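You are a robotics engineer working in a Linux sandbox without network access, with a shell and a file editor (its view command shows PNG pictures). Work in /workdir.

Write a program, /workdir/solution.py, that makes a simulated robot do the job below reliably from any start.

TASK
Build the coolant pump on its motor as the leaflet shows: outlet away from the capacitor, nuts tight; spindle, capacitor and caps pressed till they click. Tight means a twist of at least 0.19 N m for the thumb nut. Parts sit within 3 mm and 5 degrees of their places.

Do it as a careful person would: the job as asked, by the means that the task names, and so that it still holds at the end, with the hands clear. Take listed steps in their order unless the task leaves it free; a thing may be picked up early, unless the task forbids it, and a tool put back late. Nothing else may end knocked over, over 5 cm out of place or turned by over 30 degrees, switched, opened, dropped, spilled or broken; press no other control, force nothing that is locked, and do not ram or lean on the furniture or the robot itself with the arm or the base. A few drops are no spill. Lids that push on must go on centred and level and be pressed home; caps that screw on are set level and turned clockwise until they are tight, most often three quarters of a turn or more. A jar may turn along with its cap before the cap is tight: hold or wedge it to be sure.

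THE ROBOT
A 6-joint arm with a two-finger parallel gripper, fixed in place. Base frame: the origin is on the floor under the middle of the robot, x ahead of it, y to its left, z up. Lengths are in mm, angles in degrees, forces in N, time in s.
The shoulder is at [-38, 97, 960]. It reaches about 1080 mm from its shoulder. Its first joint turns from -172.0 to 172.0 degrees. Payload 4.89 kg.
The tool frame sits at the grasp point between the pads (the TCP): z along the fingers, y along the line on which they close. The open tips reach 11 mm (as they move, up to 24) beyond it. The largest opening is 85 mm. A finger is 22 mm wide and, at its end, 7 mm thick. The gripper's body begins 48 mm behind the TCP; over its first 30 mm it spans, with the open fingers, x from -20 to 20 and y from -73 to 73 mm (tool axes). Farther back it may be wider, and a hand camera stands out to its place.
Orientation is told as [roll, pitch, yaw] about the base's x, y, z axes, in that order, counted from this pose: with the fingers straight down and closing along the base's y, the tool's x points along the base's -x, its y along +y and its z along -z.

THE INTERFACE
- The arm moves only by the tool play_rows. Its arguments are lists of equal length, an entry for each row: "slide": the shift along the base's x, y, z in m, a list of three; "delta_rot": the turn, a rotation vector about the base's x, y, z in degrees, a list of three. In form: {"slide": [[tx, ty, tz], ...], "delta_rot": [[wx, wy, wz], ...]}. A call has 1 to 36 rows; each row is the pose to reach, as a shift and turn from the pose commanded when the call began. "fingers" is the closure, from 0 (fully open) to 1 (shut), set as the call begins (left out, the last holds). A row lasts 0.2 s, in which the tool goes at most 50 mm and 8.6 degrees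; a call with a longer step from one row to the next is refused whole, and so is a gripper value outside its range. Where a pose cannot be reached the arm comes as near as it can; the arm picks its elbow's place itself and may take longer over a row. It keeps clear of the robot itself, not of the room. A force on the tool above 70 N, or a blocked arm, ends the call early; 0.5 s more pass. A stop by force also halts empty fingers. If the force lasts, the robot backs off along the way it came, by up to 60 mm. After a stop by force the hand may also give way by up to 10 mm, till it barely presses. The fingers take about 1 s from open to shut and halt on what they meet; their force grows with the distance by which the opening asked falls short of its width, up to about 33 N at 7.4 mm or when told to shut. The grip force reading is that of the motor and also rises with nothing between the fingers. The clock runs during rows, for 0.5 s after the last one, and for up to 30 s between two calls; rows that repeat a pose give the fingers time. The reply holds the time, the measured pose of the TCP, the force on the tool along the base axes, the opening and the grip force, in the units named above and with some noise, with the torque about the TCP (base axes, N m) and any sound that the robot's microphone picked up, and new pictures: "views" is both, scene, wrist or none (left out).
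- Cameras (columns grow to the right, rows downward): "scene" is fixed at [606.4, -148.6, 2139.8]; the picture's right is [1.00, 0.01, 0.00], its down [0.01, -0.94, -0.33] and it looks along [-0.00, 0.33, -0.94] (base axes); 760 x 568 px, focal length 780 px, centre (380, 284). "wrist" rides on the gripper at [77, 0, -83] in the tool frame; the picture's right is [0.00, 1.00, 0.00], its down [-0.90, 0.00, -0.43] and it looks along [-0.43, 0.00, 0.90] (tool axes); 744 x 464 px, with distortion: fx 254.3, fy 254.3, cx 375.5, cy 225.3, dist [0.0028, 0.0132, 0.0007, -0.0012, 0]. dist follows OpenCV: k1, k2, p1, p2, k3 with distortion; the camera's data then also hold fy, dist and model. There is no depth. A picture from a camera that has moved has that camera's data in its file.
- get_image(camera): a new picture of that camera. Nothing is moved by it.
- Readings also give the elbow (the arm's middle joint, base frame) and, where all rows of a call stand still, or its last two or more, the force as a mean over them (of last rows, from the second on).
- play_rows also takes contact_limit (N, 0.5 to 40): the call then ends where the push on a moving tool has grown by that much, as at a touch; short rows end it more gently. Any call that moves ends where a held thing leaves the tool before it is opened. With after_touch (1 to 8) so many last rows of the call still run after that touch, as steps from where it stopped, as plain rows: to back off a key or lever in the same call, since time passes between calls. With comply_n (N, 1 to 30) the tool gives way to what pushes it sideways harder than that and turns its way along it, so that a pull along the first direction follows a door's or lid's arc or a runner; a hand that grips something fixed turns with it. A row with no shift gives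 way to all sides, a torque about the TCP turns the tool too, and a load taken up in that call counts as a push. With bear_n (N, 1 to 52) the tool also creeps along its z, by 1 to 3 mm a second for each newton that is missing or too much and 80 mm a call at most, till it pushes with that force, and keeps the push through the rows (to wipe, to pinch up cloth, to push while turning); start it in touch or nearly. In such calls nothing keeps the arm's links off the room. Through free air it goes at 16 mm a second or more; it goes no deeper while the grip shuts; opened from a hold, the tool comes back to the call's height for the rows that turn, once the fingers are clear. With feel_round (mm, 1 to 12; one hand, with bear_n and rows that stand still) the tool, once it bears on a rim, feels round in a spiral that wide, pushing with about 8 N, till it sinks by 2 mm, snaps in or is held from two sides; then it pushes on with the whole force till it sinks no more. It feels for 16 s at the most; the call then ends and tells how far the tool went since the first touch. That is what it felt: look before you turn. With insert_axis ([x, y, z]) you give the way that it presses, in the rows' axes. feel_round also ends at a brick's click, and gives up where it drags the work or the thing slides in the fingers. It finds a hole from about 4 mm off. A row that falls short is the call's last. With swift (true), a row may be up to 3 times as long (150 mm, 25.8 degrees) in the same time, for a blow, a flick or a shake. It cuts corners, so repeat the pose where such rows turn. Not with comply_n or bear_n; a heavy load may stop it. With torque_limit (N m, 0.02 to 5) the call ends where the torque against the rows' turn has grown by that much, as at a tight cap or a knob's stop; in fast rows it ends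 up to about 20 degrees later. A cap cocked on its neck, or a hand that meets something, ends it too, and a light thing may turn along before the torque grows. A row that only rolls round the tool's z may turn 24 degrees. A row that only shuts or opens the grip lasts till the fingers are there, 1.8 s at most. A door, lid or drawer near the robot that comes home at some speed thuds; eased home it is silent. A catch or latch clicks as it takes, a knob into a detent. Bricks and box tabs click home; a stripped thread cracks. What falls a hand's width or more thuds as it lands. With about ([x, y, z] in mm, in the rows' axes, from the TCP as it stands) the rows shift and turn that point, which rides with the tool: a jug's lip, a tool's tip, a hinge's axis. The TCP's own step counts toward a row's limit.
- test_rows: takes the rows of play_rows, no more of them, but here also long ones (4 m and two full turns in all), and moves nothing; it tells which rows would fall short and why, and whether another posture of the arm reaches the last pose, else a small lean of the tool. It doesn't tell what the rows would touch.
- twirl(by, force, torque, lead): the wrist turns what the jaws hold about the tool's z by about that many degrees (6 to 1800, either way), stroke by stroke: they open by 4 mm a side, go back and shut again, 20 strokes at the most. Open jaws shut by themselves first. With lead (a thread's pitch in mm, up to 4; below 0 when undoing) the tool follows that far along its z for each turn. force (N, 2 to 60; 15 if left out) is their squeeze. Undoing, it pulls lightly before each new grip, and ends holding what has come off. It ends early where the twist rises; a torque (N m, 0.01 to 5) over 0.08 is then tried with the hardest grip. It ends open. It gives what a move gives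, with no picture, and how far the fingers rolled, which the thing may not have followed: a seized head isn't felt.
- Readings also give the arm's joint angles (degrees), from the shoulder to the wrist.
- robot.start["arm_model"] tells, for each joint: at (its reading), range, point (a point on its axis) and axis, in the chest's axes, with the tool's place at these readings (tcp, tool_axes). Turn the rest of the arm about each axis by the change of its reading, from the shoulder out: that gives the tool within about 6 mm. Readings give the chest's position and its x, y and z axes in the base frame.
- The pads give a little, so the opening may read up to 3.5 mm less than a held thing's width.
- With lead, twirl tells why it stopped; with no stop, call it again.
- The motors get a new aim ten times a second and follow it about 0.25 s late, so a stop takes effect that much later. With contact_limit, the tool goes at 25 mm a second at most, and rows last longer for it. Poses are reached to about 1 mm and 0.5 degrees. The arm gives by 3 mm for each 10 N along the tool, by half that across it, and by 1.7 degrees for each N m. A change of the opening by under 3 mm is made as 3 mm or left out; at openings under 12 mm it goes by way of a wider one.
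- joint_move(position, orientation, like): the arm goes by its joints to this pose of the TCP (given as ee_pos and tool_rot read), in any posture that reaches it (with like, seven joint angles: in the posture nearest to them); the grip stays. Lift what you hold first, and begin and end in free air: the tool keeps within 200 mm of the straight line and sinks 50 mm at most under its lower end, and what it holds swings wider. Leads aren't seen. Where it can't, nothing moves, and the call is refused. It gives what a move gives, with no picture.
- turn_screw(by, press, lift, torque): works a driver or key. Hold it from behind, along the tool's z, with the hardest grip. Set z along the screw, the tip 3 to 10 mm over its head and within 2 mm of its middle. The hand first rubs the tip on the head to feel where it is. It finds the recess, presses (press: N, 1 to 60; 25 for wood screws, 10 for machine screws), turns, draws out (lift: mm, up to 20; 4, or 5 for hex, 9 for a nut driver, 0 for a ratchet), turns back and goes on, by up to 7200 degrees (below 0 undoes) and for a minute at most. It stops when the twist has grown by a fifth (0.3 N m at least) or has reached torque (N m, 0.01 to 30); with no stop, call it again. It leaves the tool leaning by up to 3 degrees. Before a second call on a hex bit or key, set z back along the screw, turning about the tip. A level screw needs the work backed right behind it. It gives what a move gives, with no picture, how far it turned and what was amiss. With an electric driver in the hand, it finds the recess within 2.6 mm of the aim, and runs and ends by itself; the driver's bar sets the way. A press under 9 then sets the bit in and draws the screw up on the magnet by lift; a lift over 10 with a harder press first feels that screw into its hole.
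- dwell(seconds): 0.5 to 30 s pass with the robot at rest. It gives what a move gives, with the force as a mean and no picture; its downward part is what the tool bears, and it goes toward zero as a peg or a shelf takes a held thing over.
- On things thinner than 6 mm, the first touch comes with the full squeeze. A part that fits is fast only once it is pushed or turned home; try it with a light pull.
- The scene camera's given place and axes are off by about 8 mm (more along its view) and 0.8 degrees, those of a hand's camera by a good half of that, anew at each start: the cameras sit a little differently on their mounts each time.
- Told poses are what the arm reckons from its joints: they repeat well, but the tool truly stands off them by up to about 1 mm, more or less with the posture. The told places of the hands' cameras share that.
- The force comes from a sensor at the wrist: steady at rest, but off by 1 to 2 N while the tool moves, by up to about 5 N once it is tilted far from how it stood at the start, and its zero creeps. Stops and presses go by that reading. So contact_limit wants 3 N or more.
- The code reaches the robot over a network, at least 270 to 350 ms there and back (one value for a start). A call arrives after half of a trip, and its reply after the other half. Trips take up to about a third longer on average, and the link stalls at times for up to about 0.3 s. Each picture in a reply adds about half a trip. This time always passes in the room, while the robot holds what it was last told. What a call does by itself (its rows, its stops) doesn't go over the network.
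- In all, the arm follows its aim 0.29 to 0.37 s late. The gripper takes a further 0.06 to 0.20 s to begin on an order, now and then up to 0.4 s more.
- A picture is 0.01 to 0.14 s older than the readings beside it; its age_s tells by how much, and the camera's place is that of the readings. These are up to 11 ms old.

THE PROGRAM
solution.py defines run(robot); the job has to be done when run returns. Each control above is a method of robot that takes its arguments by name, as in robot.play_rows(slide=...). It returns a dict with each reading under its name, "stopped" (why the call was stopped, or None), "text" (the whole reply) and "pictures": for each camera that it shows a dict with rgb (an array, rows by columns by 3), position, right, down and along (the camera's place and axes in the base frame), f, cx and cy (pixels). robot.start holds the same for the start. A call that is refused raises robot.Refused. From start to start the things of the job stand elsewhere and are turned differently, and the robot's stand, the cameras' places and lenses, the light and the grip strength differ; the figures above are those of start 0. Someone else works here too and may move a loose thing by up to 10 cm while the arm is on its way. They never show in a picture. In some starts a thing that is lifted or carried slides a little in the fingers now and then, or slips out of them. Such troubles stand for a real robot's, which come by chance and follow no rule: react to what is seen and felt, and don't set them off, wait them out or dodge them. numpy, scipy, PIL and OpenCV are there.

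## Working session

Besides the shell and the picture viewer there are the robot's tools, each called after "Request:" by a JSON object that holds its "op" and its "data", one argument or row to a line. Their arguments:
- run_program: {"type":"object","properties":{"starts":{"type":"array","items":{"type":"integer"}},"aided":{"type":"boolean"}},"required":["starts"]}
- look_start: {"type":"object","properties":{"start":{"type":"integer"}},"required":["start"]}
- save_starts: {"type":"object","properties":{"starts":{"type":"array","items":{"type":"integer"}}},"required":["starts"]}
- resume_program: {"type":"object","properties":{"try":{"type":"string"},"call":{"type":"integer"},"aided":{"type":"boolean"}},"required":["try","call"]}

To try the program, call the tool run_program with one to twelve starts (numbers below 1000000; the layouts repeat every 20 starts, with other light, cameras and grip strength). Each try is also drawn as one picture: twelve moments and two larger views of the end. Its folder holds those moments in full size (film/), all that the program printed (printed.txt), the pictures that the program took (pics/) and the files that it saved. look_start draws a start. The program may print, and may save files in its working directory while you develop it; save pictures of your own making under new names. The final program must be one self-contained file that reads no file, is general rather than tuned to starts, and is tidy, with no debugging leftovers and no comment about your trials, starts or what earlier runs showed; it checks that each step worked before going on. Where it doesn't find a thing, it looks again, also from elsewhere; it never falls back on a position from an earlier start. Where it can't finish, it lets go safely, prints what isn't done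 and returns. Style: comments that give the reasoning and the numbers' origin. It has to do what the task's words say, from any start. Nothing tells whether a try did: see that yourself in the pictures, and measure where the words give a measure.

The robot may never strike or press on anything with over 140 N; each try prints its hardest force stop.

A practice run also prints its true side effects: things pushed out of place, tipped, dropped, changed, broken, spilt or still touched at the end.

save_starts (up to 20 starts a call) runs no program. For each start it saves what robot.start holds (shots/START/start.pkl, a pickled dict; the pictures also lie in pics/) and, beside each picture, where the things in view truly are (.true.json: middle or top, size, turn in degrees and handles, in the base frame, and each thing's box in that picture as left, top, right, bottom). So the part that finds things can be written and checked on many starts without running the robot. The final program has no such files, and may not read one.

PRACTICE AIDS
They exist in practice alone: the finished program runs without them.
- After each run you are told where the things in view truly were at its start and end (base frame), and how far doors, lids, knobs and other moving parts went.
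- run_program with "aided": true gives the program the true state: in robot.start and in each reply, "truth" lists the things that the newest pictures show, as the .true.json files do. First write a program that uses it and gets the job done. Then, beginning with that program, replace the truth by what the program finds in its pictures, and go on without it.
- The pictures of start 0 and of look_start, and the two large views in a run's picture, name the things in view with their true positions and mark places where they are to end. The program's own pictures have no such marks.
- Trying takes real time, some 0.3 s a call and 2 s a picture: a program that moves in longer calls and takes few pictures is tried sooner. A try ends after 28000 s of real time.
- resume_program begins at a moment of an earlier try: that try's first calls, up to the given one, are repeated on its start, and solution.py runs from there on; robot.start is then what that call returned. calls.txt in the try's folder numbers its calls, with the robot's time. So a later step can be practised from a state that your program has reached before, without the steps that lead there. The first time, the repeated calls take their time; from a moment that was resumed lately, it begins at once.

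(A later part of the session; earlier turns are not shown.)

```bash
cd /workdir && cat src/d_vision.py
```

```text
# ---------------------------------------------------------------------------
# Pictures and the fitting of shapes to them
# ---------------------------------------------------------------------------

# The wrist camera's nominal pose in the tool frame (x right, y down, z along its view).
NOMINAL_MOUNT = shift(77, 0, -83) @ turn(-25.5 * Y) @ turn(90 * Z)
MAT_COLOUR = np.array([83.5, 100.0, 75.5])      # the bench's mat, when the boards look neutral grey
PLAIN_EDGE = 0.12                               # change of brightness per pixel at which an edge counts half


class Lens:
    """The wrist camera. Its mount is some 5 mm off the told one, so all views share one that is refined."""

    def __init__(self, picture):
        self.matrix = np.array([[picture["f"], 0, picture["cx"] - 0.5],
                                [0, picture.get("fy", picture["f"]), picture["cy"] - 0.5], [0, 0, 1]])
        self.size = picture["rgb"].shape[1::-1]
        self.straight = cv2.initUndistortRectifyMap(self.matrix, np.array(picture.get("dist", np.zeros(5)), float),
                                                    None, self.matrix, self.size, cv2.CV_32FC1)
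        self.frame = grown(cv2.remap(np.ones(self.size[::-1], np.uint8), *self.straight, cv2.INTER_NEAREST), -4)
        self.mount = NOMINAL_MOUNT.copy()
        self.gains = np.ones(3, np.float32)

    def balance(self, views):
        """Take the colour cast out by the green mat, which is the commonest greenish colour."""
        rgb = np.vstack([view.image[::4, ::4].reshape(-1, 3) for view in views]) + 2
        green = np.log(rgb[:, 1] ** 2 / (rgb[:, 0] * rgb[:, 2]))
        counts, bins = np.histogram(green, np.arange(0.18, 1.0, 0.02))
        commonest = bins[np.argmax(ndimage.gaussian_filter1d(counts * 1.0, 2))] + 0.01
        self.gains = (MAT_COLOUR / np.median(rgb[np.abs(green - commonest) < 0.06], 0)).astype(np.float32)


def sample(image, pixels):
    """The image's values at an (n, m, 2) array of pixels."""
    pixels = np.asarray(pixels, np.float32)
    return cv2.remap(image, pixels[..., 0], pixels[..., 1], cv2.INTER_LINEAR, borderMode=cv2.BORDER_REPLICATE)


def grown(mask, pixels):
    """The mask widened by so many pixels, or narrowed if that is below 0."""
    disc = cv2.getStructuringElement(cv2.MORPH_ELLIPSE, (2 * abs(pixels) + 1,) * 2)
    return (cv2.dilate if pixels > 0 else cv2.erode)(mask.astype(np.uint8), disc, borderValue=0) > 0


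def filled(size, pixels):
    """The mask of the pixels' convex hull."""
    mask = np.zeros(size, np.uint8)
    if len(pixels):
        cv2.fillConvexPoly(mask, cv2.convexHull(np.clip(pixels, -3e4, 3e4).round().astype(np.int32)), 1)
    return mask > 0


def oriented_edges(image):
    """For eight directions, how near each pixel is to a plain edge across that direction (0 to 1)."""
    gx, gy = (cv2.Sobel(image, -1, *order, scale=1 / 8) for order in ((1, 0), (0, 1)))
    xx, xy, yy = (cv2.transform(product, np.ones((1, 3))) for product in (gx * gx, gx * gy, gy * gy))
    square = xx + yy + 1e-6
    contrast = square / (cv2.transform(image, np.ones((1, 3)) / 3) + 25) ** 2
    strength = contrast / (contrast + PLAIN_EDGE ** 2)
    maps = []
    for a in np.arange(8) * np.pi / 8:
        c, s = float(np.cos(a)), float(np.sin(a))
        across = xx * c * c + 2 * xy * c * s + yy * s * s
        before, after = (cv2.warpAffine(across, np.array([[1, 0, k * c], [0, 1, k * s]]), across.shape[::-1])
                         for k in (-1, 1))
        ridge = strength * np.square(np.square(across / square)) * (across >= np.maximum(before, after))
        maps.append(cv2.GaussianBlur(cv2.dilate(ridge, np.ones((3, 3))), (0, 0), 0.9))
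    return np.minimum(np.array(maps) * 1.1, 1)


def direction_bins(normals):
    return np.rint(np.arctan2(normals[:, 1], normals[:, 0]) / np.pi * 8).astype(int) % 8


class View:
    """One wrist picture, freed of its distortion, with the pose of the tool that took it."""

    def __init__(self, reply, lens):
        picture = reply["pictures"]["wrist"]
        self.lens, self.hand = lens, fingers(float(reply["gripper_width"])) + [PALM]
        self.held = None        # the part in the hand, where it hides things
        # The picture's axes are told more finely than tool_rot is.
        axes = Rotation.from_matrix(np.c_[picture["right"], picture["down"], picture["along"]]).as_matrix()
        self.tool = pose(axes @ NOMINAL_MOUNT[:3, :3].T, reply["ee_pos"])
        smooth = cv2.GaussianBlur(picture["rgb"].astype(np.float32), (0, 0), 0.7)
        self.image = cv2.remap(smooth, *lens.straight, cv2.INTER_CUBIC, borderMode=cv2.BORDER_REPLICATE).clip(0, 255)

    @property
    def camera(self):
        return self.tool @ self.lens.mount

    @property
    def eye(self):
        return self.camera[:3, 3]

    def project(self, P):
        P = apply(inverse(self.camera), P) @ self.lens.matrix.T
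        return P[..., :2] / np.maximum(P[..., 2:], 1.0)

    def shows(self, P):
        """Which points lie in the picture and not behind the hand?"""
        u, v = self.project(P).clip(0, np.array(self.lens.size) - 1).astype(int).T
        shown = self.lens.frame[v, u] & ~hidden_by(self.hand, self.tool, P, self.eye)
        return shown & ~self.held.hides(P, self.eye) if self.held else shown

    def outline(self, solids, T):
        """The pixels that the solids cover."""
        mask = np.zeros(self.lens.frame.shape, bool)
        for solid in solids:
            P = apply(T, solid.corners())
            if apply(inverse(self.camera), P)[:, 2].max() > 0:
                mask |= filled(mask.shape, self.project(P))
        return mask

    def free(self, others=()):
        """The pixels in which neither the hand nor one of the other things is seen."""
        mask = self.lens.frame & ~grown(self.outline(self.hand, self.tool), 12)
        for other in [*others, *filter(None, [self.held])]:
            mask &= ~grown(self.outline(other.shape.solids, other.pose), 3)
        return mask

    def edge_maps(self):
        return (oriented_edges(self.image) * 255).astype(np.uint8)

    def colours(self):
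        """The class of each pixel. As logarithms, red over green and green over blue are -0.16 and 0.25 on the mat,
        0 and 0 on grey, 0.2 and 0.4 or more on brass and yellow, 0.5 or more and 0.15 to 0.6 on the red parts. The 12
        that is added keeps the grain of black things from counting as colour."""
        rgb = cv2.GaussianBlur(self.image, (0, 0), 0.8) * self.lens.gains
        r, g, b = np.moveaxis(np.log(rgb + 12), 2, 0)
        classes = np.where(rgb[..., 1] < 50, DARK, GREY).astype(np.uint8)
        classes[(r - g < -0.07) & (g - b > 0.11) & (rgb[..., 1] > 28)] = MAT
        classes[(r - b > 0.27) & (r - g > 0.03) & (rgb[..., 0] > 35)] = YELLOW
        classes[(r - g > np.clip(1.3 * (g - b), 0.27, 0.42)) & (rgb[..., 0] > 24)] = RED
        return classes


class Plan:
    """A square of the bench seen from above, in cells; its rows run along y."""

    def __init__(self, centre, half, cell):
        self.cell, self.count = cell, 2 * int(np.ceil(half / cell)) + 1
        self.corner = np.array(centre[:2], float) - cell * (self.count // 2)
        self.xy = self.corner + cell * np.moveaxis(np.mgrid[:self.count, :self.count][::-1], 0, 2)

    def lay(self, view, image, z):
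        """A picture of that view, laid on the level plane at that height."""
        plane = np.array([[self.cell, 0, self.corner[0]], [0, self.cell, self.corner[1]], [0, 0, z], [0, 0, 1]])
        homography = view.lens.matrix @ inverse(view.camera)[:3] @ plane
        return cv2.warpPerspective(image.astype(np.float32), homography, (self.count,) * 2,
                                   flags=cv2.INTER_LINEAR | cv2.WARP_INVERSE_MAP)

    def weight(self, view, mask, z):
        """How much the view tells of each cell: nothing off the mask or lower than 30 degrees over the plane."""
        steep = (view.eye[2] - z) / np.hypot(np.linalg.norm(self.xy - view.eye[:2], axis=2), view.eye[2] - z)
        ahead = (self.xy - view.eye[:2]) @ view.camera[:2, 2] + (z - view.eye[2]) * view.camera[2, 2] > 0
        return ((self.lay(view, mask, z) > 0.99) * ahead * (steep > 0.5) * steep ** 3).astype(np.float32)


def visible_edges(solids, T, view, pitch, others=()):
    """Points on the edges of the solids that the view shows (their own frame), and the normals in the picture."""
    eye = apply(inverse(T), view.eye)
    pieces = [piece for s in solids for piece in s.edges(eye, pitch)]
    P, tangent = np.vstack([p for p, _ in pieces]), np.vstack([t for _, t in pieces])
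    world = apply(T, P)
    keep = view.shows(world) & ~hidden_by(solids, T, world, view.eye)
    for other in others:
        if other.may_hide(T[:3, 3], np.linalg.norm(P, axis=1).max(), view.eye):
            keep &= ~other.hides(world, view.eye)
    P, tangent = P[keep], tangent[keep]
    way = unit(view.project(apply(T, P + 0.1 * tangent)) - view.project(apply(T, P)))
    return P, way[:, ::-1] * (1, -1)


def find_edges(view, pixels, normals, reach):
    """Along each normal, the offset of the likeliest edge within reach (pixels) and its strength (0 to 1)."""
    steps = np.arange(-np.ceil(reach * 2) - 2, np.ceil(reach * 2) + 3) * 0.5
    line = pixels[:, None] + steps[None, :, None] * normals[:, None]
    aside = (normals[:, ::-1] * (1, -1))[:, None]
    colour = sum(sample(view.image, line + k * aside) for k in (-1, 0, 1)) / 3
    slope = np.linalg.norm(colour[:, 2:] - colour[:, :-2], axis=2)
    # Contrast counts against brightness, so that edges on black parts count too; it saturates at a plain edge.
    contrast = slope[:, 1:-1] / (colour[:, 2:-2].mean(2) + 25)
    peak = (slope[:, 1:-1] >= slope[:, :-2]) & (slope[:, 1:-1] > slope[:, 2:])
    strength = peak * contrast ** 2 / (contrast ** 2 + PLAIN_EDGE ** 2)
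    best = np.argmax(strength * np.exp(-0.5 * (steps[2:-2] / (0.7 * reach)) ** 2), axis=1)
    rows = np.arange(len(best))
    before, at, after = (slope[rows, best + k] for k in (0, 1, 2))
    fine = np.clip(0.5 * (before - after) / np.minimum(before - 2 * at + after, -1e-6), -0.5, 0.5)
    return steps[best + 2] + 0.5 * fine, strength[rows, best]


def match(shape, T, views, others=()):
    """How well the shape's edges lie on edges of the pictures: the share that does, and the evidence (mm of edge
    found, less 0.4 of all that should show), which also tells a richer true pose from a plainer false one."""
    found = []
    for view in views:
        P, normals = visible_edges(shape.solids, T, view, shape.pitch, others)
        if len(P):
            offset, strength = find_edges(view, view.project(apply(T, P)), normals, 1.5)
            found.append(strength * np.exp(-0.5 * (offset / 0.8) ** 2))
    if sum(map(len, found)) < 8:
        return 0.0, -np.inf
    found = np.concatenate(found)
    return float(found.mean()), float((found - 0.4).sum() * shape.pitch)


def refine(shape, T, views, spread, reaches=(4, 3, 2, 1.5, 1.5), frame=np.eye(3), others=(), calibrate=False):
    """Draw the shape's edges onto those of the pictures. spread tells how far the pose may be off: three shifts (mm)
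    and three turns (degrees) along the axes of frame. With calibrate, the camera's mount is fitted as well."""
    spread = np.r_[np.maximum(spread, 1e-3), (5, 5, 5, 1, 1, 1) if calibrate else ()]
    total = np.zeros(len(spread))
    for reach in reaches:
        middle = apply(T, shape.middle)
        rows, offsets, strengths = [np.zeros((0, len(spread)))], [[]], [[]]
        for view in views:
            P, normals = visible_edges(shape.solids, T, view, shape.pitch, others)
            if not len(P):
                continue
            world = apply(T, P)
            pixels = view.project(world)
            offset, strength = find_edges(view, pixels, normals, reach)
            # Pixels along the normal for each mm that a point moves.
            gain = np.stack([((view.project(world + 0.01 * a) - pixels) * normals).sum(1) * 100 for a in (X, Y, Z)], 1)
            row = [gain @ frame, np.radians(np.cross(world - middle, gain)) @ frame]
            if calibrate:
                axes = view.camera[:3, :3]
                row += [-gain @ axes, -np.radians(np.cross(world - view.eye, gain)) @ axes]
            rows.append(np.hstack(row))
            offsets.append(offset)
            strengths.append(strength)
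        J, offset, strength = np.vstack(rows), np.concatenate(offsets), np.concatenate(strengths)
        step = np.zeros(len(spread))
        for _ in range(3):
            weight = strength / (1 + ((offset - J @ step) / (0.35 * reach)) ** 2)
            step = np.linalg.solve(J.T @ (J * weight[:, None]) + np.diag(spread ** -2),
                                   J.T @ (weight * offset) - total * spread ** -2)
        total += step
        T = shift(*(middle + frame @ step[:3])) @ turn(frame @ step[3:6]) @ shift(*-middle) @ T
        if calibrate:
            views[0].lens.mount = views[0].lens.mount @ shift(*step[6:9]) @ turn(step[9:])
    return T


def search(shape, poses, shifts, views, others=()):
    """For each pose, the shift at which its edges fit best. Gives (evidence, pose) pairs, the best first."""
    results = []
    for T in poses:
        middle, score = apply(T, shape.middle), np.zeros(len(shifts))
        for view in views:
            P, normals = visible_edges(shape.solids, T, view, 2 * shape.pitch, others)
            maps = view.edge_maps
            # Small shifts move the whole outline alike.
            slid = (view.project(middle + shifts) - view.project(middle))[:, None] + view.project(apply(T, P))
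            u, v = (np.clip(np.rint(slid[..., k]).astype(int), 0, maps.shape[2 - k] - 1) for k in (0, 1))
            score += maps[direction_bins(normals), v, u].sum(1) / 255 - 0.3 * len(P)
        results.append((score.max(), moved(T, shifts[score.argmax()])))
    return sorted(results, key=lambda r: -r[0])


def sweep(shape, views, masks, centre, half, yaws):
    """Look for a large thing that stands on the bench anywhere in a square. Its level rims are sought among the
    edges of the pictures, laid on the planes of those rims. Gives (evidence, pose) for each yaw, the best first."""
    cell = 4.0
    pieces = [piece for solid in shape.solids for piece in solid.edges(1e5 * Z, 4.0)]
    P, tangent = np.vstack([p for p, _ in pieces]), np.vstack([t for _, t in pieces])
    keep = (tangent[:, 2] == 0) & ~hidden_by(shape.solids, np.eye(4), P, 1e5 * Z)
    P, tangent = P[keep], tangent[keep]
    border = int(np.linalg.norm(P[:, :2], axis=1).max() / cell) + 2
    plan = Plan(centre, half + border * cell, cell)
    planes = {}
    for z in [z for z in set(P[:, 2]) if np.mean(P[:, 2] == z) > 0.08]:
        edges, weights = 0, 0.05
        for view, mask in zip(views, masks):
            weight = plan.weight(view, mask, BENCH + z)
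            if weight.any():
                smooth = cv2.GaussianBlur(view.image, (0, 0), 400 / (view.eye[2] - BENCH - z))
                edges = edges + (oriented_edges(plan.lay(view, smooth, BENCH + z)) - 0.3) * weight
                weights = weights + weight
        planes[z] = edges / weights + np.zeros((8, plan.count, plan.count), np.float32)
    results, inner = [], plan.count - 2 * border
    for yaw in yaws:
        R, score = turn(yaw * Z), np.zeros((inner, inner), np.float32)
        cells = np.rint(apply(R, P)[:, :2] / cell).astype(int) + border
        for (i, j), z, k in zip(cells, P[:, 2], direction_bins(np.cross(apply(R, tangent), Z))):
            if z in planes:
                score += planes[z][k, j:j + inner, i:i + inner]
        j, i = np.unravel_index(score.argmax(), score.shape)
        results.append((score[j, i], shift(*plan.xy[j + border, i + border], BENCH) @ R))
    return sorted(results, key=lambda r: -r[0])


def grid(*ranges):
    """All combinations of the given x, y and z values."""
    return np.array(list(itertools.product(*ranges)), float)


def span(half, step):
    return np.arange(-np.ceil(half / step), np.ceil(half / step) + 1) * step
```

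```bash
cd /workdir && cat src/e_bench.py
```

```text
# ---------------------------------------------------------------------------
# What stands where on the bench
# ---------------------------------------------------------------------------

SURVEY_HEIGHT = BENCH + 310     # of the TCP; the leaflet, the tallest thing, is 265 mm high
# Directions about 20 degrees apart in which a loose part's axis may point; refine does the rest.
AXES = [np.sin(np.radians(tilt)) * level(azimuth) + np.cos(np.radians(tilt)) * Z
        for tilt, count in ((0, 1), (180, 1), (90, 24), (28, 9), (53, 14), (73, 16), (107, 16), (127, 14), (152, 9))
        for azimuth in np.arange(count) * 360 / count]
# The classes in which a part of each colour may show: grey parts have black on them too.
LOOKS = {GREY: (GREY, DARK), DARK: (DARK,), YELLOW: (YELLOW,), RED: (RED,)}


def resting(shape, T, place):
    """The pose with T's orientation whose middle is over that place and whose lowest point is at its height."""
    T = pose(T[:3, :3], 0)
    return moved(T, place - np.r_[apply(T, shape.middle)[:2], apply(T, shape.hull)[:, 2].min()])


def nearest_views(views, place, others, count):
    """The views that see that place from nearest by."""
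    probe = place + grid((-8, 8), (-8, 8), (0,))
    good = [view for view in views if view.shows(probe).all() and angle(view.eye - place, Z) < 65
            and not any(other.hides(probe, view.eye).all() for other in others)]
    return sorted(good, key=lambda view: norm(view.eye - place))[:count]


def own_colour(shape, T, views, others):
    """The share of the shape in the pictures that has its colour."""
    seen = []
    for view in views:
        if shape.colour == RED:         # thin rings: the middle of the wall counts
            ring = shape.solids[0]
            P = apply(T, ring.circle((ring.radius + ring.bore) / 2, (ring.z0 + ring.z1) / 2, 24)[0])
            u, v = view.project(P[view.shows(P)]).round().astype(int).T
            seen.append(view.colours[v, u])
        else:
            seen.append(view.colours[grown(view.outline(shape.solids, T), -1) & view.free(others)])
    seen = np.concatenate(seen)
    return float(np.mean(np.isin(seen, LOOKS[shape.colour]))) if len(seen) else 1.0


def suspects(colour, area, thickness):
    """The parts that a patch of that colour, area and half width can be. The casing covers 6500 square mm,
    the can 2600, the impeller and the capacitor 1400 each, a cap 600, a nut 500 and the spindle 350."""
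    if thickness > 55 or (area > 4500 and colour != DARK):
        return []
    if colour == RED:
        return [WASHER, SEAL]
    if colour == YELLOW:
        return [NUT, CAP] * bool(thickness < 21) + [CAN] * bool(area > 800)
    if area > 3000 and colour == DARK:
        return [CASING]
    return [IMPELLER, CAPACITOR] * bool(area > 300) + [SPINDLE] * bool(thickness < 7)


class Bench:
    def __init__(self):
        self.outline = None         # of the mat
        self.pump = self.kit = self.leaflet = None
        self.boards, self.parts = [], []
        self.wanted = []            # the shapes of the parts that are not yet on the pump
        self.stock = list(STOCK)    # the places on the parts board that have not been emptied

    @property
    def large(self):
        return [thing for thing in (self.pump, self.leaflet) if thing] + self.boards

    def others(self, *but):
        return [thing for thing in self.large + self.parts if thing not in but]

    def inside(self, xy):
        """How far the point lies inside the edge of the mat; as long as that is not seen, it may be anywhere."""
        return 0.0 if self.outline is None else cv2.pointPolygonTest(self.outline, (float(xy[0]), float(xy[1])), True)

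    def on_plan(self, plan):
        """The cells of the plan that lie on the mat."""
        return filled((plan.count,) * 2, (self.outline[:, 0] - plan.corner) / plan.cell)

    def heights(self, xy):
        """The heights at which the lowest point of a part at that place may be: on the mat or on a plate."""
        gaps = [thing.distance([np.r_[xy[:2], BENCH + 5]])[0] for thing in self.boards + [self.pump]]
        return BENCH + (np.linspace(0, BOARD, 4) if min(gaps) < 35 else np.zeros(1))

    # -- the large things --

    def find_mat(self, views):
        plan = Plan((0, 0), 1500, 8)
        weights = [plan.weight(view, view.free(), BENCH) for view in views]
        mat = sum(w * plan.lay(view, view.colours == MAT, BENCH) for view, w in zip(views, weights))
        labels, _ = ndimage.label(grown(grown(mat > 0.5 * sum(weights) + 1e-3, -1), 2))
        sizes = np.bincount(labels.ravel(), minlength=2)[1:]
        if sizes.max() * plan.cell ** 2 > 100 ** 2:
            cells = np.isin(labels, 1 + np.nonzero(sizes > 0.15 * sizes.max())[0])
            self.outline = cv2.convexHull(plan.xy[grown(cells, -1)].astype(np.float32))

    def whole(self):
        """Centre and half width of a square that holds the mat."""
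        low, high = self.outline.min(0)[0], self.outline.max(0)[0]
        return (low + high) / 2, float((high - low).max() / 2)

    def find_large(self, shape, views, centre, half, others, yaws=range(0, 360, 4), reach=6):
        """The best fit of a large thing in that square, as (share, pose)."""
        found = sweep(shape, views, [view.free(others) for view in views], centre, half, yaws)
        tried, fits = [], []
        for _, T in found:
            if len(tried) < 5 and all(angle(T[:3, 0], A[:3, 0]) > 30 or norm(T[:3, 3] - A[:3, 3]) > 40 for A in tried):
                tried.append(T)
                near = sorted(views, key=lambda view: norm(view.eye - T[:3, 3]))[:5]
                T = refine(shape, T, near, (6, 6, 0, 0, 0, 3), (reach, 0.7 * reach, 3, 2, 1.5), others=others)
                fits.append((*match(shape, T, near, others), T))
        share, _, T = max(fits, key=lambda fit: fit[0] * (fit[1] > -np.inf))
        return share, T

    def find_pump(self, shape, views):
        share, T = self.find_large(shape, views, *self.whole(), [])
        if share < 0.25:
            raise Trouble("the motor is not seen")
        self.pump = Thing(shape, T, 1.0)

    def follow_pump(self, views, least=0.33):
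        """Refine where the pump stands. Someone may have moved it by 100 mm, so it is sought that far."""
        pump, others = self.pump, self.others(self.pump)
        T = refine(pump.shape, pump.pose, views, (4, 4, 0, 0, 0, 2), (5, 4, 3, 2, 1.5, 1.5), others=others)
        share, _ = match(pump.shape, T, views, others)
        if share < least:
            share, T = self.find_large(pump.shape, views, T[:3, 3], 130, [], heading(T[:3, 0]) + span(60, 3))
            T[2, 3] = pump.pose[2, 3]
        if share < least:
            raise Trouble("the pump is not where it was")
        pump.pose, pump.share = T, share

    def find_boards(self, views):
        self.boards, self.kit = [], None
        for shape in (KIT_BOARD, BARE_BOARD):
            share, T = self.find_large(shape, views, *self.whole(), self.large)
            if share > 0.3:
                self.boards.append(Thing(shape, T, 1.0))
                self.kit = self.boards[-1] if shape is KIT_BOARD else self.kit

    def find_leaflet(self, views, base):
        """Its foot is the one long straight border of the mat that is left, away from the bench's own edges."""
        self.leaflet = None
        centre, half = self.whole()
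        plan = Plan(centre, half, 16)
        inner = plan.xy[grown(self.on_plan(plan), -3)]
        inner = np.c_[inner, np.full(len(inner), BENCH)]
        masks = []
        for view in views:
            ahead = inner[apply(inverse(view.camera), inner)[:, 2] > 50]
            masks.append(filled(view.lens.frame.shape, view.project(ahead)) & view.free(self.large))
        facing = heading(centre - base[:2]) - 90
        _, T = sweep(LEAFLET, views, masks, centre, half, facing + span(60, 1.5))[0]
        self.leaflet = Thing(LEAFLET, refine(LEAFLET, T, views, (0, 4, 0, 0, 0, 1), frame=T[:3, :3]), 4.0)

    # -- the loose parts --

    def fit(self, shape, T, views, others, heights):
        """Refine a part's pose; gives it as a thing that knows how well it fits. Wrong colours count against
        it, and so does a lowest point that is more than 2 mm off the heights at which it may rest."""
        T = refine(shape, T, views, (4, 4, 4, 10, 10, 10), others=others)
        if shape.colour == RED and lean(T) > 90:        # the washers and the seal are the same both ways up
            T = T @ shift(z=shape.height) @ turn(180 * X)
        # What stands flat stands exactly flat; the pictures tell the lean only to about 0.8 mm at the rim.
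        flat = Z * np.sign(T[2, 2])
        if np.radians(angle(T[:3, 2], flat)) * shape.radius < (1.5 if shape.colour == RED else 0.8):
            middle = apply(T, shape.middle)
            T = shift(*middle) @ swing(T[:3, 2], flat) @ shift(*-middle) @ T
            T = refine(shape, T, views, (2, 2, 2, 0, 0, 2), (2, 1.5, 1.5), others=others)
        thing = Thing(shape, T, 1.0 if views[0].eye[2] < SURVEY_HEIGHT else 3.0)
        thing.share, thing.evidence = match(shape, T, views, others)
        astray = np.abs(apply(T, shape.hull)[:, 2].min() - heights).min()
        colour = own_colour(shape, T, views, [other for other in others if other not in self.boards])
        thing.evidence -= shape.radius * len(views) * (6 * max(0.85 - colour, 0) + max(astray - 1 - thing.doubt, 0))
        return thing

    def identify(self, shapes, xy, views, others, half=14):
        """Which of the shapes lies at that place, and how? None if none of them fits."""
        place = np.r_[xy[:2], BENCH]
        views = nearest_views(views, place + 18 * Z, others, 3)
        if not views or not shapes:
            return None
        others = [other for other in others if any(other.may_hide(place, 90, view.eye) for view in views)]
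        step = (views[0].eye[2] - BENCH) / 170          # about a pixel and a half
        heights, found = self.heights(xy), []
        wide, narrow = (grid(span(h, step), span(h, step), zs) for h, zs in ((half, heights - BENCH),
                                                                            (3 * step, (-2, 0, 2))))
        for shape in shapes:
            turns = [along(axis, 0) for axis in AXES] if shape.is_round else [turn(a * Z) for a in range(0, 360, 6)]
            poses = [T for _, T in search(shape, [resting(shape, T, place) for T in turns], wide, views[:2], others)]
            if not shape.is_round:
                # The casing's four lugs look alike, and it leans by up to 10 degrees on the edge of a board.
                leans = [0 * Z] + [9 * level(a) for a in range(0, 360, 45)]
                poses = [T @ shift(z=35) @ turn(quarter * Z) @ turn(w) @ shift(z=-35)
                         for T in poses[:2] for quarter in (0, 90, 180, 270) for w in leans]
            best = search(shape, poses[:12 if shape.is_round else None], narrow, views, others)
            fits = [self.fit(shape, T, views, others, heights) for _, T in best[:5]]
            if not shape.is_round:
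                T = max(fits, key=lambda thing: thing.evidence).pose
                fits += [self.fit(shape, T @ turn(quarter * Z), views, others, heights) for quarter in (90, 180, 270)]
            found += fits
        thing = max(found, key=lambda thing: thing.evidence)
        return thing if thing.evidence > 0 else None

    def add_stock(self):
        """The small parts hardly show from afar, so they are taken to be in their places on the parts board
        until a close look says otherwise."""
        for shape, place in self.stock if self.kit else ():
            self.parts.append(Thing(shape, self.kit.pose @ shift(*place), 2.0))
            self.parts[-1].stock = shape, place

    def confirm_stock(self, part, views):
        """Is the part in its place? It stands upright at a known height there, so only x and y are sought."""
        shape, others = part.shape, self.others(part)
        _, T = search(shape, [part.pose], grid(span(6, 0.7), span(6, 0.7), (0,)), views, others)[0]
        part.pose, part.doubt = refine(shape, T, views, (1, 1, 0, 0, 0, 0), (2, 1.5, 1.5), others=others), 1.0
        part.share, part.evidence = match(shape, part.pose, views, others)
        return part.share > 0.25 and own_colour(shape, part.pose, views, ()) > 0.4

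    def unexplained(self, views, plan):
        """For each cell, whether most views show something on it that is not known, and the votes for its colour."""
        votes, total = np.zeros((5, plan.count, plan.count)), 1e-3
        raised = np.zeros((plan.count, plan.count), bool)
        cells = np.c_[plan.xy.reshape(-1, 2), np.full(plan.count ** 2, BENCH + 5)]
        for board in self.boards:
            raised |= (distance_to(board.shape.solids[:1], board.pose, cells) < 0).reshape(raised.shape)
        for view in views:
            free = view.free([thing for thing in self.others() if thing not in self.boards])
            colours = view.colours.copy()
            for board in self.boards:
                free &= ~grown(view.outline(board.shape.solids[1:], board.pose), 3)
                # On a grey board, a grey part shows only by its edges.
                face = view.outline([Box(board.shape.solids[0].low + BOARD * Z, board.shape.solids[0].high)], board.pose)
                edgy = grown(grown((view.edge_maps.max(0) > 130) & grown(face, -5), 4), -5)
                colours[grown(view.outline(board.shape.solids[:1], board.pose), 3) & (colours == GREY) & ~edgy] = MAT
            for z, cells in ((BENCH + 2, ~raised), (BENCH + BOARD + 2, raised)):
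                weight = plan.weight(view, free, z) * cells
                total = total + weight
                votes += [weight * plan.lay(view, colours == k, z) for k in range(5)]
        return votes[1:].sum(0) > 0.7 * total, votes

    def find_parts(self, views, centre, half):
        """Add whatever else lies in that square. What fits no part is kept as something to stay clear of."""
        plan = Plan(centre, half, 2.0)
        marked, votes = self.unexplained(views, plan)
        marked &= grown(self.on_plan(plan), -4)

        def explain(thing, margin):
            xy = plan.xy[marked]
            heights = np.arange(5, 60, 10) if thing in self.parts else (5,)
            marked[marked] = np.min([thing.distance(np.c_[xy, np.full(len(xy), BENCH + z)]) for z in heights], 0) > margin

        for thing in self.others(*self.boards):
            explain(thing, 4)
        for _ in range(40):
            labels, _ = ndimage.label(marked, np.ones((3, 3)))
            sizes = np.bincount(labels.ravel(), minlength=2)[1:] * plan.cell ** 2
            if sizes.max() < 70:
                break
            blob = labels == 1 + sizes.argmax()
            depth = ndimage.distance_transform_edt(blob) * plan.cell
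            colour = 1 + int(votes[1:, blob & (depth >= 0.5 * depth.max())].sum(1).argmax())
            around = np.linalg.norm(plan.xy - plan.xy[np.unravel_index(depth.argmax(), depth.shape)], axis=2)
            patch = blob & (around < max(3 * depth.max(), 20 if colour == YELLOW else 62))
            shapes = [shape for shape in suspects(colour, patch.sum() * plan.cell ** 2, depth.max())
                      if self.wanted.count(shape) > sum(part.stock[0] is shape for part in self.parts if part.stock)]
            middle = plan.xy[patch & (around < 30) if CASING in shapes else patch].mean(0)
            thing = self.identify(shapes, middle, views, self.others())
            if thing:
                self.parts.append(thing)
                explain(thing, 3 + thing.shape.height / 5)      # the taller a thing, the more its patch is smeared
                marked &= around > 5
            else:
                if depth.max() > 7:
                    (x, y), radius = cv2.minEnclosingCircle(plan.xy[patch].astype(np.float32))
                    shape = Shape("something", [Ring(radius, 0, min(2 * radius, 65))], colour)
                    self.parts.append(Thing(shape, shift(x, y, BENCH)))
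                marked &= ~patch
```

```bash
cd /workdir && cat src/f_arm.py src/g_scout.py
```

```text
# ---------------------------------------------------------------------------
# The arm
# ---------------------------------------------------------------------------

DOWN = np.diag([-1.0, 1.0, -1.0, 1.0])      # the tool's axes at roll, pitch and yaw 0
OPEN = 85.0


class Trouble(Exception):
    """A step did not work; it may be tried again."""


def pointing_down(yaw, place=(0, 0, 0)):
    return shift(*place) @ turn(yaw * Z) @ DOWN


def lean_and_yaw(T):
    """Splits the tool's orientation into a lean (a level rotation vector) after a yaw."""
    swing = unit(np.cross(-Z, T[:3, 2])) * angle(-Z, T[:3, 2])
    return swing, heading(-(turn(-swing) @ T)[:3, 0])


class Kinematics:
    """The arm's joints, to tell beforehand what it reaches and where its links will be."""

    def __init__(self, start):
        model = start["arm_model"]
        chest = pose(np.array(start["chest axes"]).T, start["chest position"])
        self.real = [i for i, axis in enumerate(model["axis"]) if norm(axis) > 0.5]
        self.points = apply(chest, model["point"])[self.real]
        self.axes = unit(np.array(model["axis"])[self.real] @ chest[:3, :3].T)
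        self.zero = np.array(model["at"], float)[self.real]
        self.tool = chest @ pose(np.array(model["tool_axes"]).T, model["tcp"])
        # With the upper arm leaning back by over 17 degrees, or the elbow bent by over 157, the arm meets the robot's
        # body. The model is good to 6 mm, which a nearly straight elbow turns into 14 degrees.
        self.limits = np.array(model["range"], float)[self.real] + (6, -6)
        self.limits[1, 0], self.limits[2] = -14.5, (15.0, 154.0)

    def forward(self, q):
        T, points, axes = np.eye(4), [], []
        for point, axis, change in zip(self.points, self.axes, q - self.zero):
            points.append(T[:3, :3] @ point + T[:3, 3])
            axes.append(T[:3, :3] @ axis)
            step = turn(axis * change)
            step[:3, 3] = point - step[:3, :3] @ point
            T = T @ step
        return T @ self.tool, np.array(points), np.array(axes)

    def solve(self, T, q=None, leeway=0.0):
        """Joint angles for the pose, near q or else in the arm's working posture; None if one of them is out of
        its range by more than the leeway."""
        free = q is None
        if free:
            first = self.zero[0] + wrap(heading(T[:3, 3] - self.points[0]) - heading(self.tool[:3, 3] - self.points[0]))
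            q = np.array([first, 30.0, 80.0, 110.0, 90.0, wrap(first - lean_and_yaw(T)[1])])
        for _ in range(25):
            now, points, axes = self.forward(q)
            error = np.r_[T[:3, 3] - now[:3, 3], 300 * cv2.Rodrigues(T[:3, :3] @ now[:3, :3].T)[0].ravel()]
            if norm(error) < 0.3:
                q = np.r_[q[:5], wrap(q[5]) if free else q[5]]
                return q if np.all((q >= self.limits[:, 0] - leeway) & (q <= self.limits[:, 1] + leeway)) else None
            J = np.c_[np.cross(axes, now[:3, 3] - points), 300 * axes].T
            step = np.degrees(np.linalg.solve(J.T @ J + 25 * np.eye(6), J.T @ error))
            q = q + step * min(1.0, 25 / np.abs(step).max())
        return None

    def links(self, q):
        """Centres and radii of balls that hold the forearm, the three wrist joints and the gripper's base."""
        T, points, _ = self.forward(q)
        base, wrist = apply(T, [(0, 0, -112), (0, 0, -242)])
        chain = [(base, wrist, 42, 1.2), (wrist, points[4], 50, 1.25), (points[4], points[3], 50, 1.2),
                 (points[3], points[2], 52, 0.8)]
        balls = [(a + k * (b - a), radius) for a, b, radius, beyond in chain for k in np.linspace(0, beyond, 8)]
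        return np.array([c for c, _ in balls]), np.array([r for _, r in balls], float)


class Arm:
    """Plays rows. They count from the pose that was last commanded, so that pose is kept here as aim."""

    def __init__(self, robot):
        self.robot, self.reply = robot, robot.start
        self.kinematics = Kinematics(robot.start)
        self.aim = self.pose
        self.clicks = 0

    @property
    def pose(self):
        rotation = Rotation.from_euler("xyz", self.reply["tool_rot"], degrees=True).as_matrix()
        return pose(rotation, self.reply["ee_pos"]) @ DOWN

    @property
    def width(self):
        return float(self.reply["gripper_width"])

    @property
    def force(self):
        return np.array(self.reply.get("mean force", self.reply["wrist_force"]), float)

    @property
    def joints(self):
        return np.array(self.reply["joint angles"], float)[self.kinematics.real]

    def reaches(self, T):
        return self.kinematics.solve(T) is not None

    def outward(self, place):
        """The level way from the first joint's axis to that place."""
        return (place - self.kinematics.points[0]) * (1, 1, 0)

    def within_reach(self, T):
        """The pose, brought towards the middle of the arm's reach (600 mm out) by as much as it takes."""
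        out = self.outward(T[:3, 3])
        way = unit(out) * np.sign(600 - norm(out))
        return next((P for P in (moved(T, d * way) for d in range(0, 200, 10)) if self.reaches(P)), T)

    def call(self, control, **arguments):
        """Any control; the aim is then taken to be where the tool is. Gives the reason of a stop, or ""."""
        self.reply = getattr(self.robot, control)(**arguments)
        self.aim = self.pose
        heard = [line for line in self.reply["text"].splitlines() if line.startswith("heard")]
        self.clicks += any("snap" in line or "click" in line for line in heard)
        if "left the tool" in (self.reply["stopped"] or ""):
            raise Trouble("the part slipped out of the fingers")
        return self.reply["stopped"] or ""

    def play(self, poses, **options):
        """One call of rows. True if a touch ended it."""
        start = self.aim
        stop = self.call("play_rows", slide=[((T - start)[:3, 3] / 1000).tolist() for T in poses],
                         delta_rot=[turn_between(start, T).tolist() for T in poses], **options)
        if "as much as was asked" in stop:
            # The commanded pose stays on the rows' line, at the point that the tool got to.
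            line = [blend(A, B, k) for A, B in zip([start] + poses, poses) for k in np.linspace(0, 1, 30)]
            self.aim = min(line, key=lambda T: norm((T - self.pose)[:3, 3]) + norm(turn_between(T, self.pose)))
            return True
        if stop or "out of reach" in self.reply["text"]:
            raise Trouble("the arm did not get there: " + (stop or "out of reach"))
        self.aim = poses[-1]
        return False

    def follow(self, poses, last=None, **options):
        """Any number of rows, ending at rest, with the further options last for the last call. True at a touch."""
        poses = list(poses) + [poses[-1]] * 2
        while poses:
            # A call has 36 rows at most, and a rotation vector tells no more than half a turn.
            turned = np.cumsum([norm(turn_between(A, B)) for A, B in zip([self.aim] + poses, poses[:36])])
            count = int(np.sum(turned < 170))
            rows, poses = poses[:count], poses[count:]
            if self.play(rows, **options, **({} if poses else last or {})):
                return True
        return False

    def slide(self, T, step=10.0, **options):
        """Go straight to the pose in rows of so many mm."""
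        count = int(np.ceil(max(norm((T - self.aim)[:3, 3]) / step, norm(turn_between(self.aim, T)) / 4, 1)))
        return self.follow([blend(self.aim, T, (k + 1) / count) for k in range(count)], **options)

    def rise(self, mm, **options):
        self.slide(self.within_reach(moved(self.aim, mm * Z)), **options)

    def settle(self, T):
        """Go to a pose close by, in free air. The arm keeps within 0.6 mm of its aim; beyond that the aim as
        reckoned here has drifted, and is set right."""
        for _ in range(2):
            self.slide(T, 3.0)
            if norm((self.pose - T)[:3, 3]) < 0.8 and norm(turn_between(self.pose, T)) < 0.4:
                return
            self.aim = blend(self.aim, self.pose, 0.8)
        self.slide(T, 3.0)

    def bear(self, force):
        """Push along the tool, which points down, with that force; then take the push off again, for which the arm
        needs 1 mm for each 2.6 N."""
        still = [[0, 0, 0]] * 18
        stop = self.call("play_rows", slide=still, delta_rot=still, bear_n=force)
        log('bear', force, stop[:60], self.force, self.width, self.clicks)
        self.slide(moved(self.aim, (0 if stop else force / 2.6) * Z), 5.0)
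        self.aim = self.pose

    def set_fingers(self, width, **options):
        self.play([self.aim] * 3, fingers=float(np.clip(1 - width / OPEN, 0, 1)), **options)

    def route(self, corners):
        """Eased rows from corner to corner, as a list of legs of (pose, joints); None if it leaves the reach.
        The tool turns the way round that keeps the last joint in its range."""
        q, legs = self.joints, []
        for A, B in zip(corners, corners[1:]):
            goal = self.kinematics.solve(B)
            if goal is None:
                return None
            (lean_a, yaw_a), (lean_b, yaw_b) = lean_and_yaw(A), lean_and_yaw(B)
            about = (goal[0] - goal[5]) - (q[0] - q[5])
            spin, way = about + wrap(yaw_b - yaw_a - about), (B - A)[:3, 3]
            # Easing makes the longest row 1.57 times the mean one; rows may go 50 mm and 8.6 degrees.
            nearest = min(norm(self.outward(A[:3, 3])), norm(self.outward(B[:3, 3])), 480)
            count = int(np.ceil(max(norm(way) / 27, (abs(spin) + norm(lean_b - lean_a)) / 5.2, 2)))
            legs.append([])
            for k in (1 - np.cos(np.pi * np.arange(1, count + 1) / count)) / 2:
                out = self.outward(A[:3, 3] + k * way)
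                place = A[:3, 3] + k * way + unit(out) * max(nearest - norm(out), 0)       # round the robot's body
                T = moved(turn(lean_a + k * (lean_b - lean_a)) @ pointing_down(yaw_a + k * spin), place)
                q = self.kinematics.solve(T, q, leeway=3.0)
                if q is None:
                    return None
                legs[-1].append((T, q))
        return legs


# ---------------------------------------------------------------------------
# Moving about over the bench and looking at it
# ---------------------------------------------------------------------------

COMFORT = 12.0                  # a gap beyond which more room is of no use


def gaps(points, room, things):
    """How near the points come to the bench and to each solid of the things, less the room that they need."""
    found = [(points[:, 2] - room).min() - BENCH]
    for thing in things:
        near = np.linalg.norm(points - thing.middle, axis=1) - room < thing.shape.radius + 2 * COMFORT
        if near.any():
            local = apply(inverse(thing.pose), points[near])
            found += [(solid.distance(local) - room[near]).min() - thing.doubt for solid in thing.shape.solids]
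    return np.array(found)


def crowding(found):
    return float(np.sum(np.maximum(1 - found / COMFORT, 0) ** 2))


class Scout:
    """Moves the hand in free air, and keeps the picture of the bench up to date."""

    def __init__(self, robot):
        self.arm, self.bench = Arm(robot), Bench()
        self.lens = Lens(robot.start["pictures"]["wrist"])
        self.base = self.arm.kinematics.points[0] * (1, 1, 0)
        self.held = None            # the part in the hand; its pose is in the tool frame

    def facing(self, place):
        """The yaw at which the last joint is in the middle of its range, and the camera on the robot's side."""
        return heading(place - self.base)

    def body(self, T, width, joints=None, loaded=True):
        """Points on the hand at pose T, on the links behind it and on what it holds, and the room that each needs."""
        points, room = hand_points(round(width))
        pieces = [(apply(T, points), room)]
        if joints is not None:
            pieces.append(self.arm.kinematics.links(joints))
        if self.held and loaded:
            pieces.append((apply(T @ self.held.pose, self.held.shape.hull), np.zeros(len(self.held.shape.hull))))
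        return np.vstack([p for p, _ in pieces]), np.concatenate([room for _, room in pieces])

    def clearance(self, T, width, things, loaded=True):
        """The gaps round the arm with the tool at T; one far below 0 if it does not reach there."""
        joints = self.arm.kinematics.solve(T)
        return np.array([-1e3]) if joints is None else gaps(*self.body(T, width, joints, loaded), things)

    @property
    def ceiling(self):
        """The level above which nothing is met that someone could have moved into the way."""
        return BENCH + self.bench.pump.shape.height + 20 if self.bench.leaflet else SURVEY_HEIGHT - 30

    def lowest(self, T):
        return self.body(T, self.arm.width)[0][:, 2].min()

    def goto(self, T, **last):
        """Go to a pose in free air: straight if it is near, else up, over everything and down.
        Under the ceiling the hand goes slowly and stops at a touch."""
        arm, start, things = self.arm, self.arm.aim, self.bench.others()
        over = max(self.ceiling + P[2, 3] - self.lowest(P) for P in (start, T))
        ways = [[start, T]] if norm((T - start)[:2, 3]) < 130 and norm(turn_between(start, T)) < 20 else []
        ways += [[start, *(arm.within_reach(moved(P, max(over + more - P[2, 3], 0) * Z)) for P in (start, T)), T]
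                 for more in (2, 50, 100)]
        for corners in ways:
            legs = arm.route([A for A, B in zip(corners, corners[1:]) if norm(A - B) > 0.01] + [T])
            if legs is not None:
                # The first 25 mm lead away from whatever the hand has just been working on.
                rows = [(P, q) for leg in legs for P, q in leg if norm((P - start)[:3, 3]) > 25]
                if all(gaps(*self.body(P, arm.width, q), things).min() > 2 for P, q in rows):
                    break
        else:
            raise Trouble("there is no clear way for the arm")
        fast, slow = [], []
        for P in (P for leg in legs for P, _ in leg):
            before = fast[-1] if fast else start
            rising = not slow and (P - before)[2, 3] > norm((P - before)[:2, 3]) - 1e-6 and P[2, 3] < over
            (fast if not slow and (rising or self.lowest(P) > self.ceiling - 15) else slow).append(P)
        if fast or not slow:
            arm.follow(fast or [T], last=None if slow else last)
        if slow and arm.follow(slow, last=last, contact_limit=8):
            raise Trouble("the hand touched something on its way")

    def view(self):
        """The picture that came with the last reply."""
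        view = View(self.arm.reply, self.lens)
        if self.held:
            view.held = Thing(self.held.shape, view.tool @ self.held.pose)
        return view

    def look(self, T):
        self.goto(T, views="wrist")
        return self.view()

    def tour(self, radii):
        """Pictures from stations some 22 degrees apart on two arcs, wherever the mat is under them."""
        first = self.facing(self.arm.aim[:3, 3])
        stations = [pointing_down(a, self.base + radius * level(a) + SURVEY_HEIGHT * Z)
                    for a in first + span(110, 22) for radius in radii]
        stations, views = [T for T in stations if self.arm.reaches(T)], []
        while True:
            useful = [k for k, T in enumerate(stations) if self.bench.inside(T[:3, 3]) > -50]
            if not useful:
                return views
            views.append(self.look(stations.pop(min(useful, key=lambda k: norm(stations[k] - self.arm.aim)))))
            if self.bench.outline is None:
                self.lens.balance(views[-1:])
            self.bench.find_mat(views)

    def calibrate(self):
        """Fit the camera's mount together with the motor's pose, from six sides of it."""
        pump = self.bench.pump
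        for _ in range(3):
            over = apply(pump.pose, (FLANGE + 105) * Z)
            self.bench.follow_pump([self.look(pointing_down(self.facing(over), over + 40 * Z))], least=0.2)
            over = apply(pump.pose, (FLANGE + 105) * Z)
            poses = [shift(*over) @ turn((self.facing(over) + yaw) * Z) @ turn(tilt * Y) @ DOWN
                     for yaw, tilt in ((-95, 0), (-35, -25), (10, 25), (55, -25), (115, 0), (10, 0))]
            views = [self.look(T) for T in poses if self.clearance(T, OPEN, self.bench.large).min() > COMFORT]
            T = refine(pump.shape, pump.pose, views, (8, 8, 2, 0, 0, 3), (12, 10, 8, 6, 4, 3, 2, 1.5, 1.5),
                       calibrate=True)
            # Each picture has to agree, or the motor was moved between two of them.
            if len(views) > 3 and min(match(pump.shape, T, [view])[0] for view in views) > 0.4:
                pump.pose = T
                return
            self.lens.mount = NOMINAL_MOUNT.copy()
        raise Trouble("the camera could not be calibrated on the motor")

    def survey(self, radii=(480, 720)):
        """Find everything anew."""
        bench, first = self.bench, self.bench.pump is None
        views = self.tour(radii)
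        if bench.outline is None:
            raise Trouble("the bench is not seen")
        height = BENCH if first else bench.pump.pose[2, 3]
        bench.boards, bench.parts = [], []
        bench.find_pump(MOTOR if first else bench.pump.shape, views)
        bench.pump.pose[2, 3] = height
        bench.find_boards(views)
        bench.find_leaflet(views, self.base)
        if np.allclose(self.lens.mount, NOMINAL_MOUNT):
            self.calibrate()
            bench.find_boards(views)
            bench.find_leaflet(views, self.base)
        bench.add_stock()
        bench.find_parts(views, *bench.whole())

    def close_views(self, thing):
        """Three pictures of a thing from as near as there is room for: two from the sides, one from above it."""
        things, top = self.bench.others(), np.r_[thing.middle[:2], apply(thing.pose, thing.shape.hull)[:, 2].max()]
        probe, choices = apply(thing.pose, thing.shape.hull[::7]), []
        for height, yaw in itertools.product(np.array((35, 70, 120, 180)) + thing.shape.radius, span(150, 30)):
            cost = height / 60 + abs(yaw) / 200
            if cost < min((c for c, _ in choices), default=np.inf):
                poses = []
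                for offset in ((-35, -55, -height), (-35, 55, -height), (0, 0, -height)):
                    wish = pointing_down(self.facing(top) + yaw, top) @ shift(*offset)
                    poses.append(self.arm.within_reach(wish))
                    eye = (poses[-1] @ self.lens.mount)[:3, 3]
                    hidden = np.any([other.hides(probe, eye) for other in things if other is not thing], 0)
                    gap = self.clearance(poses[-1], self.arm.width, things).min()
                    cost += norm(wish - poses[-1]) / 60 + 3 * np.mean(hidden) + 100 * (gap < COMFORT)
                choices.append((cost, poses))
        return [self.look(T) for T in min(choices, key=lambda choice: choice[0])[1]]
```

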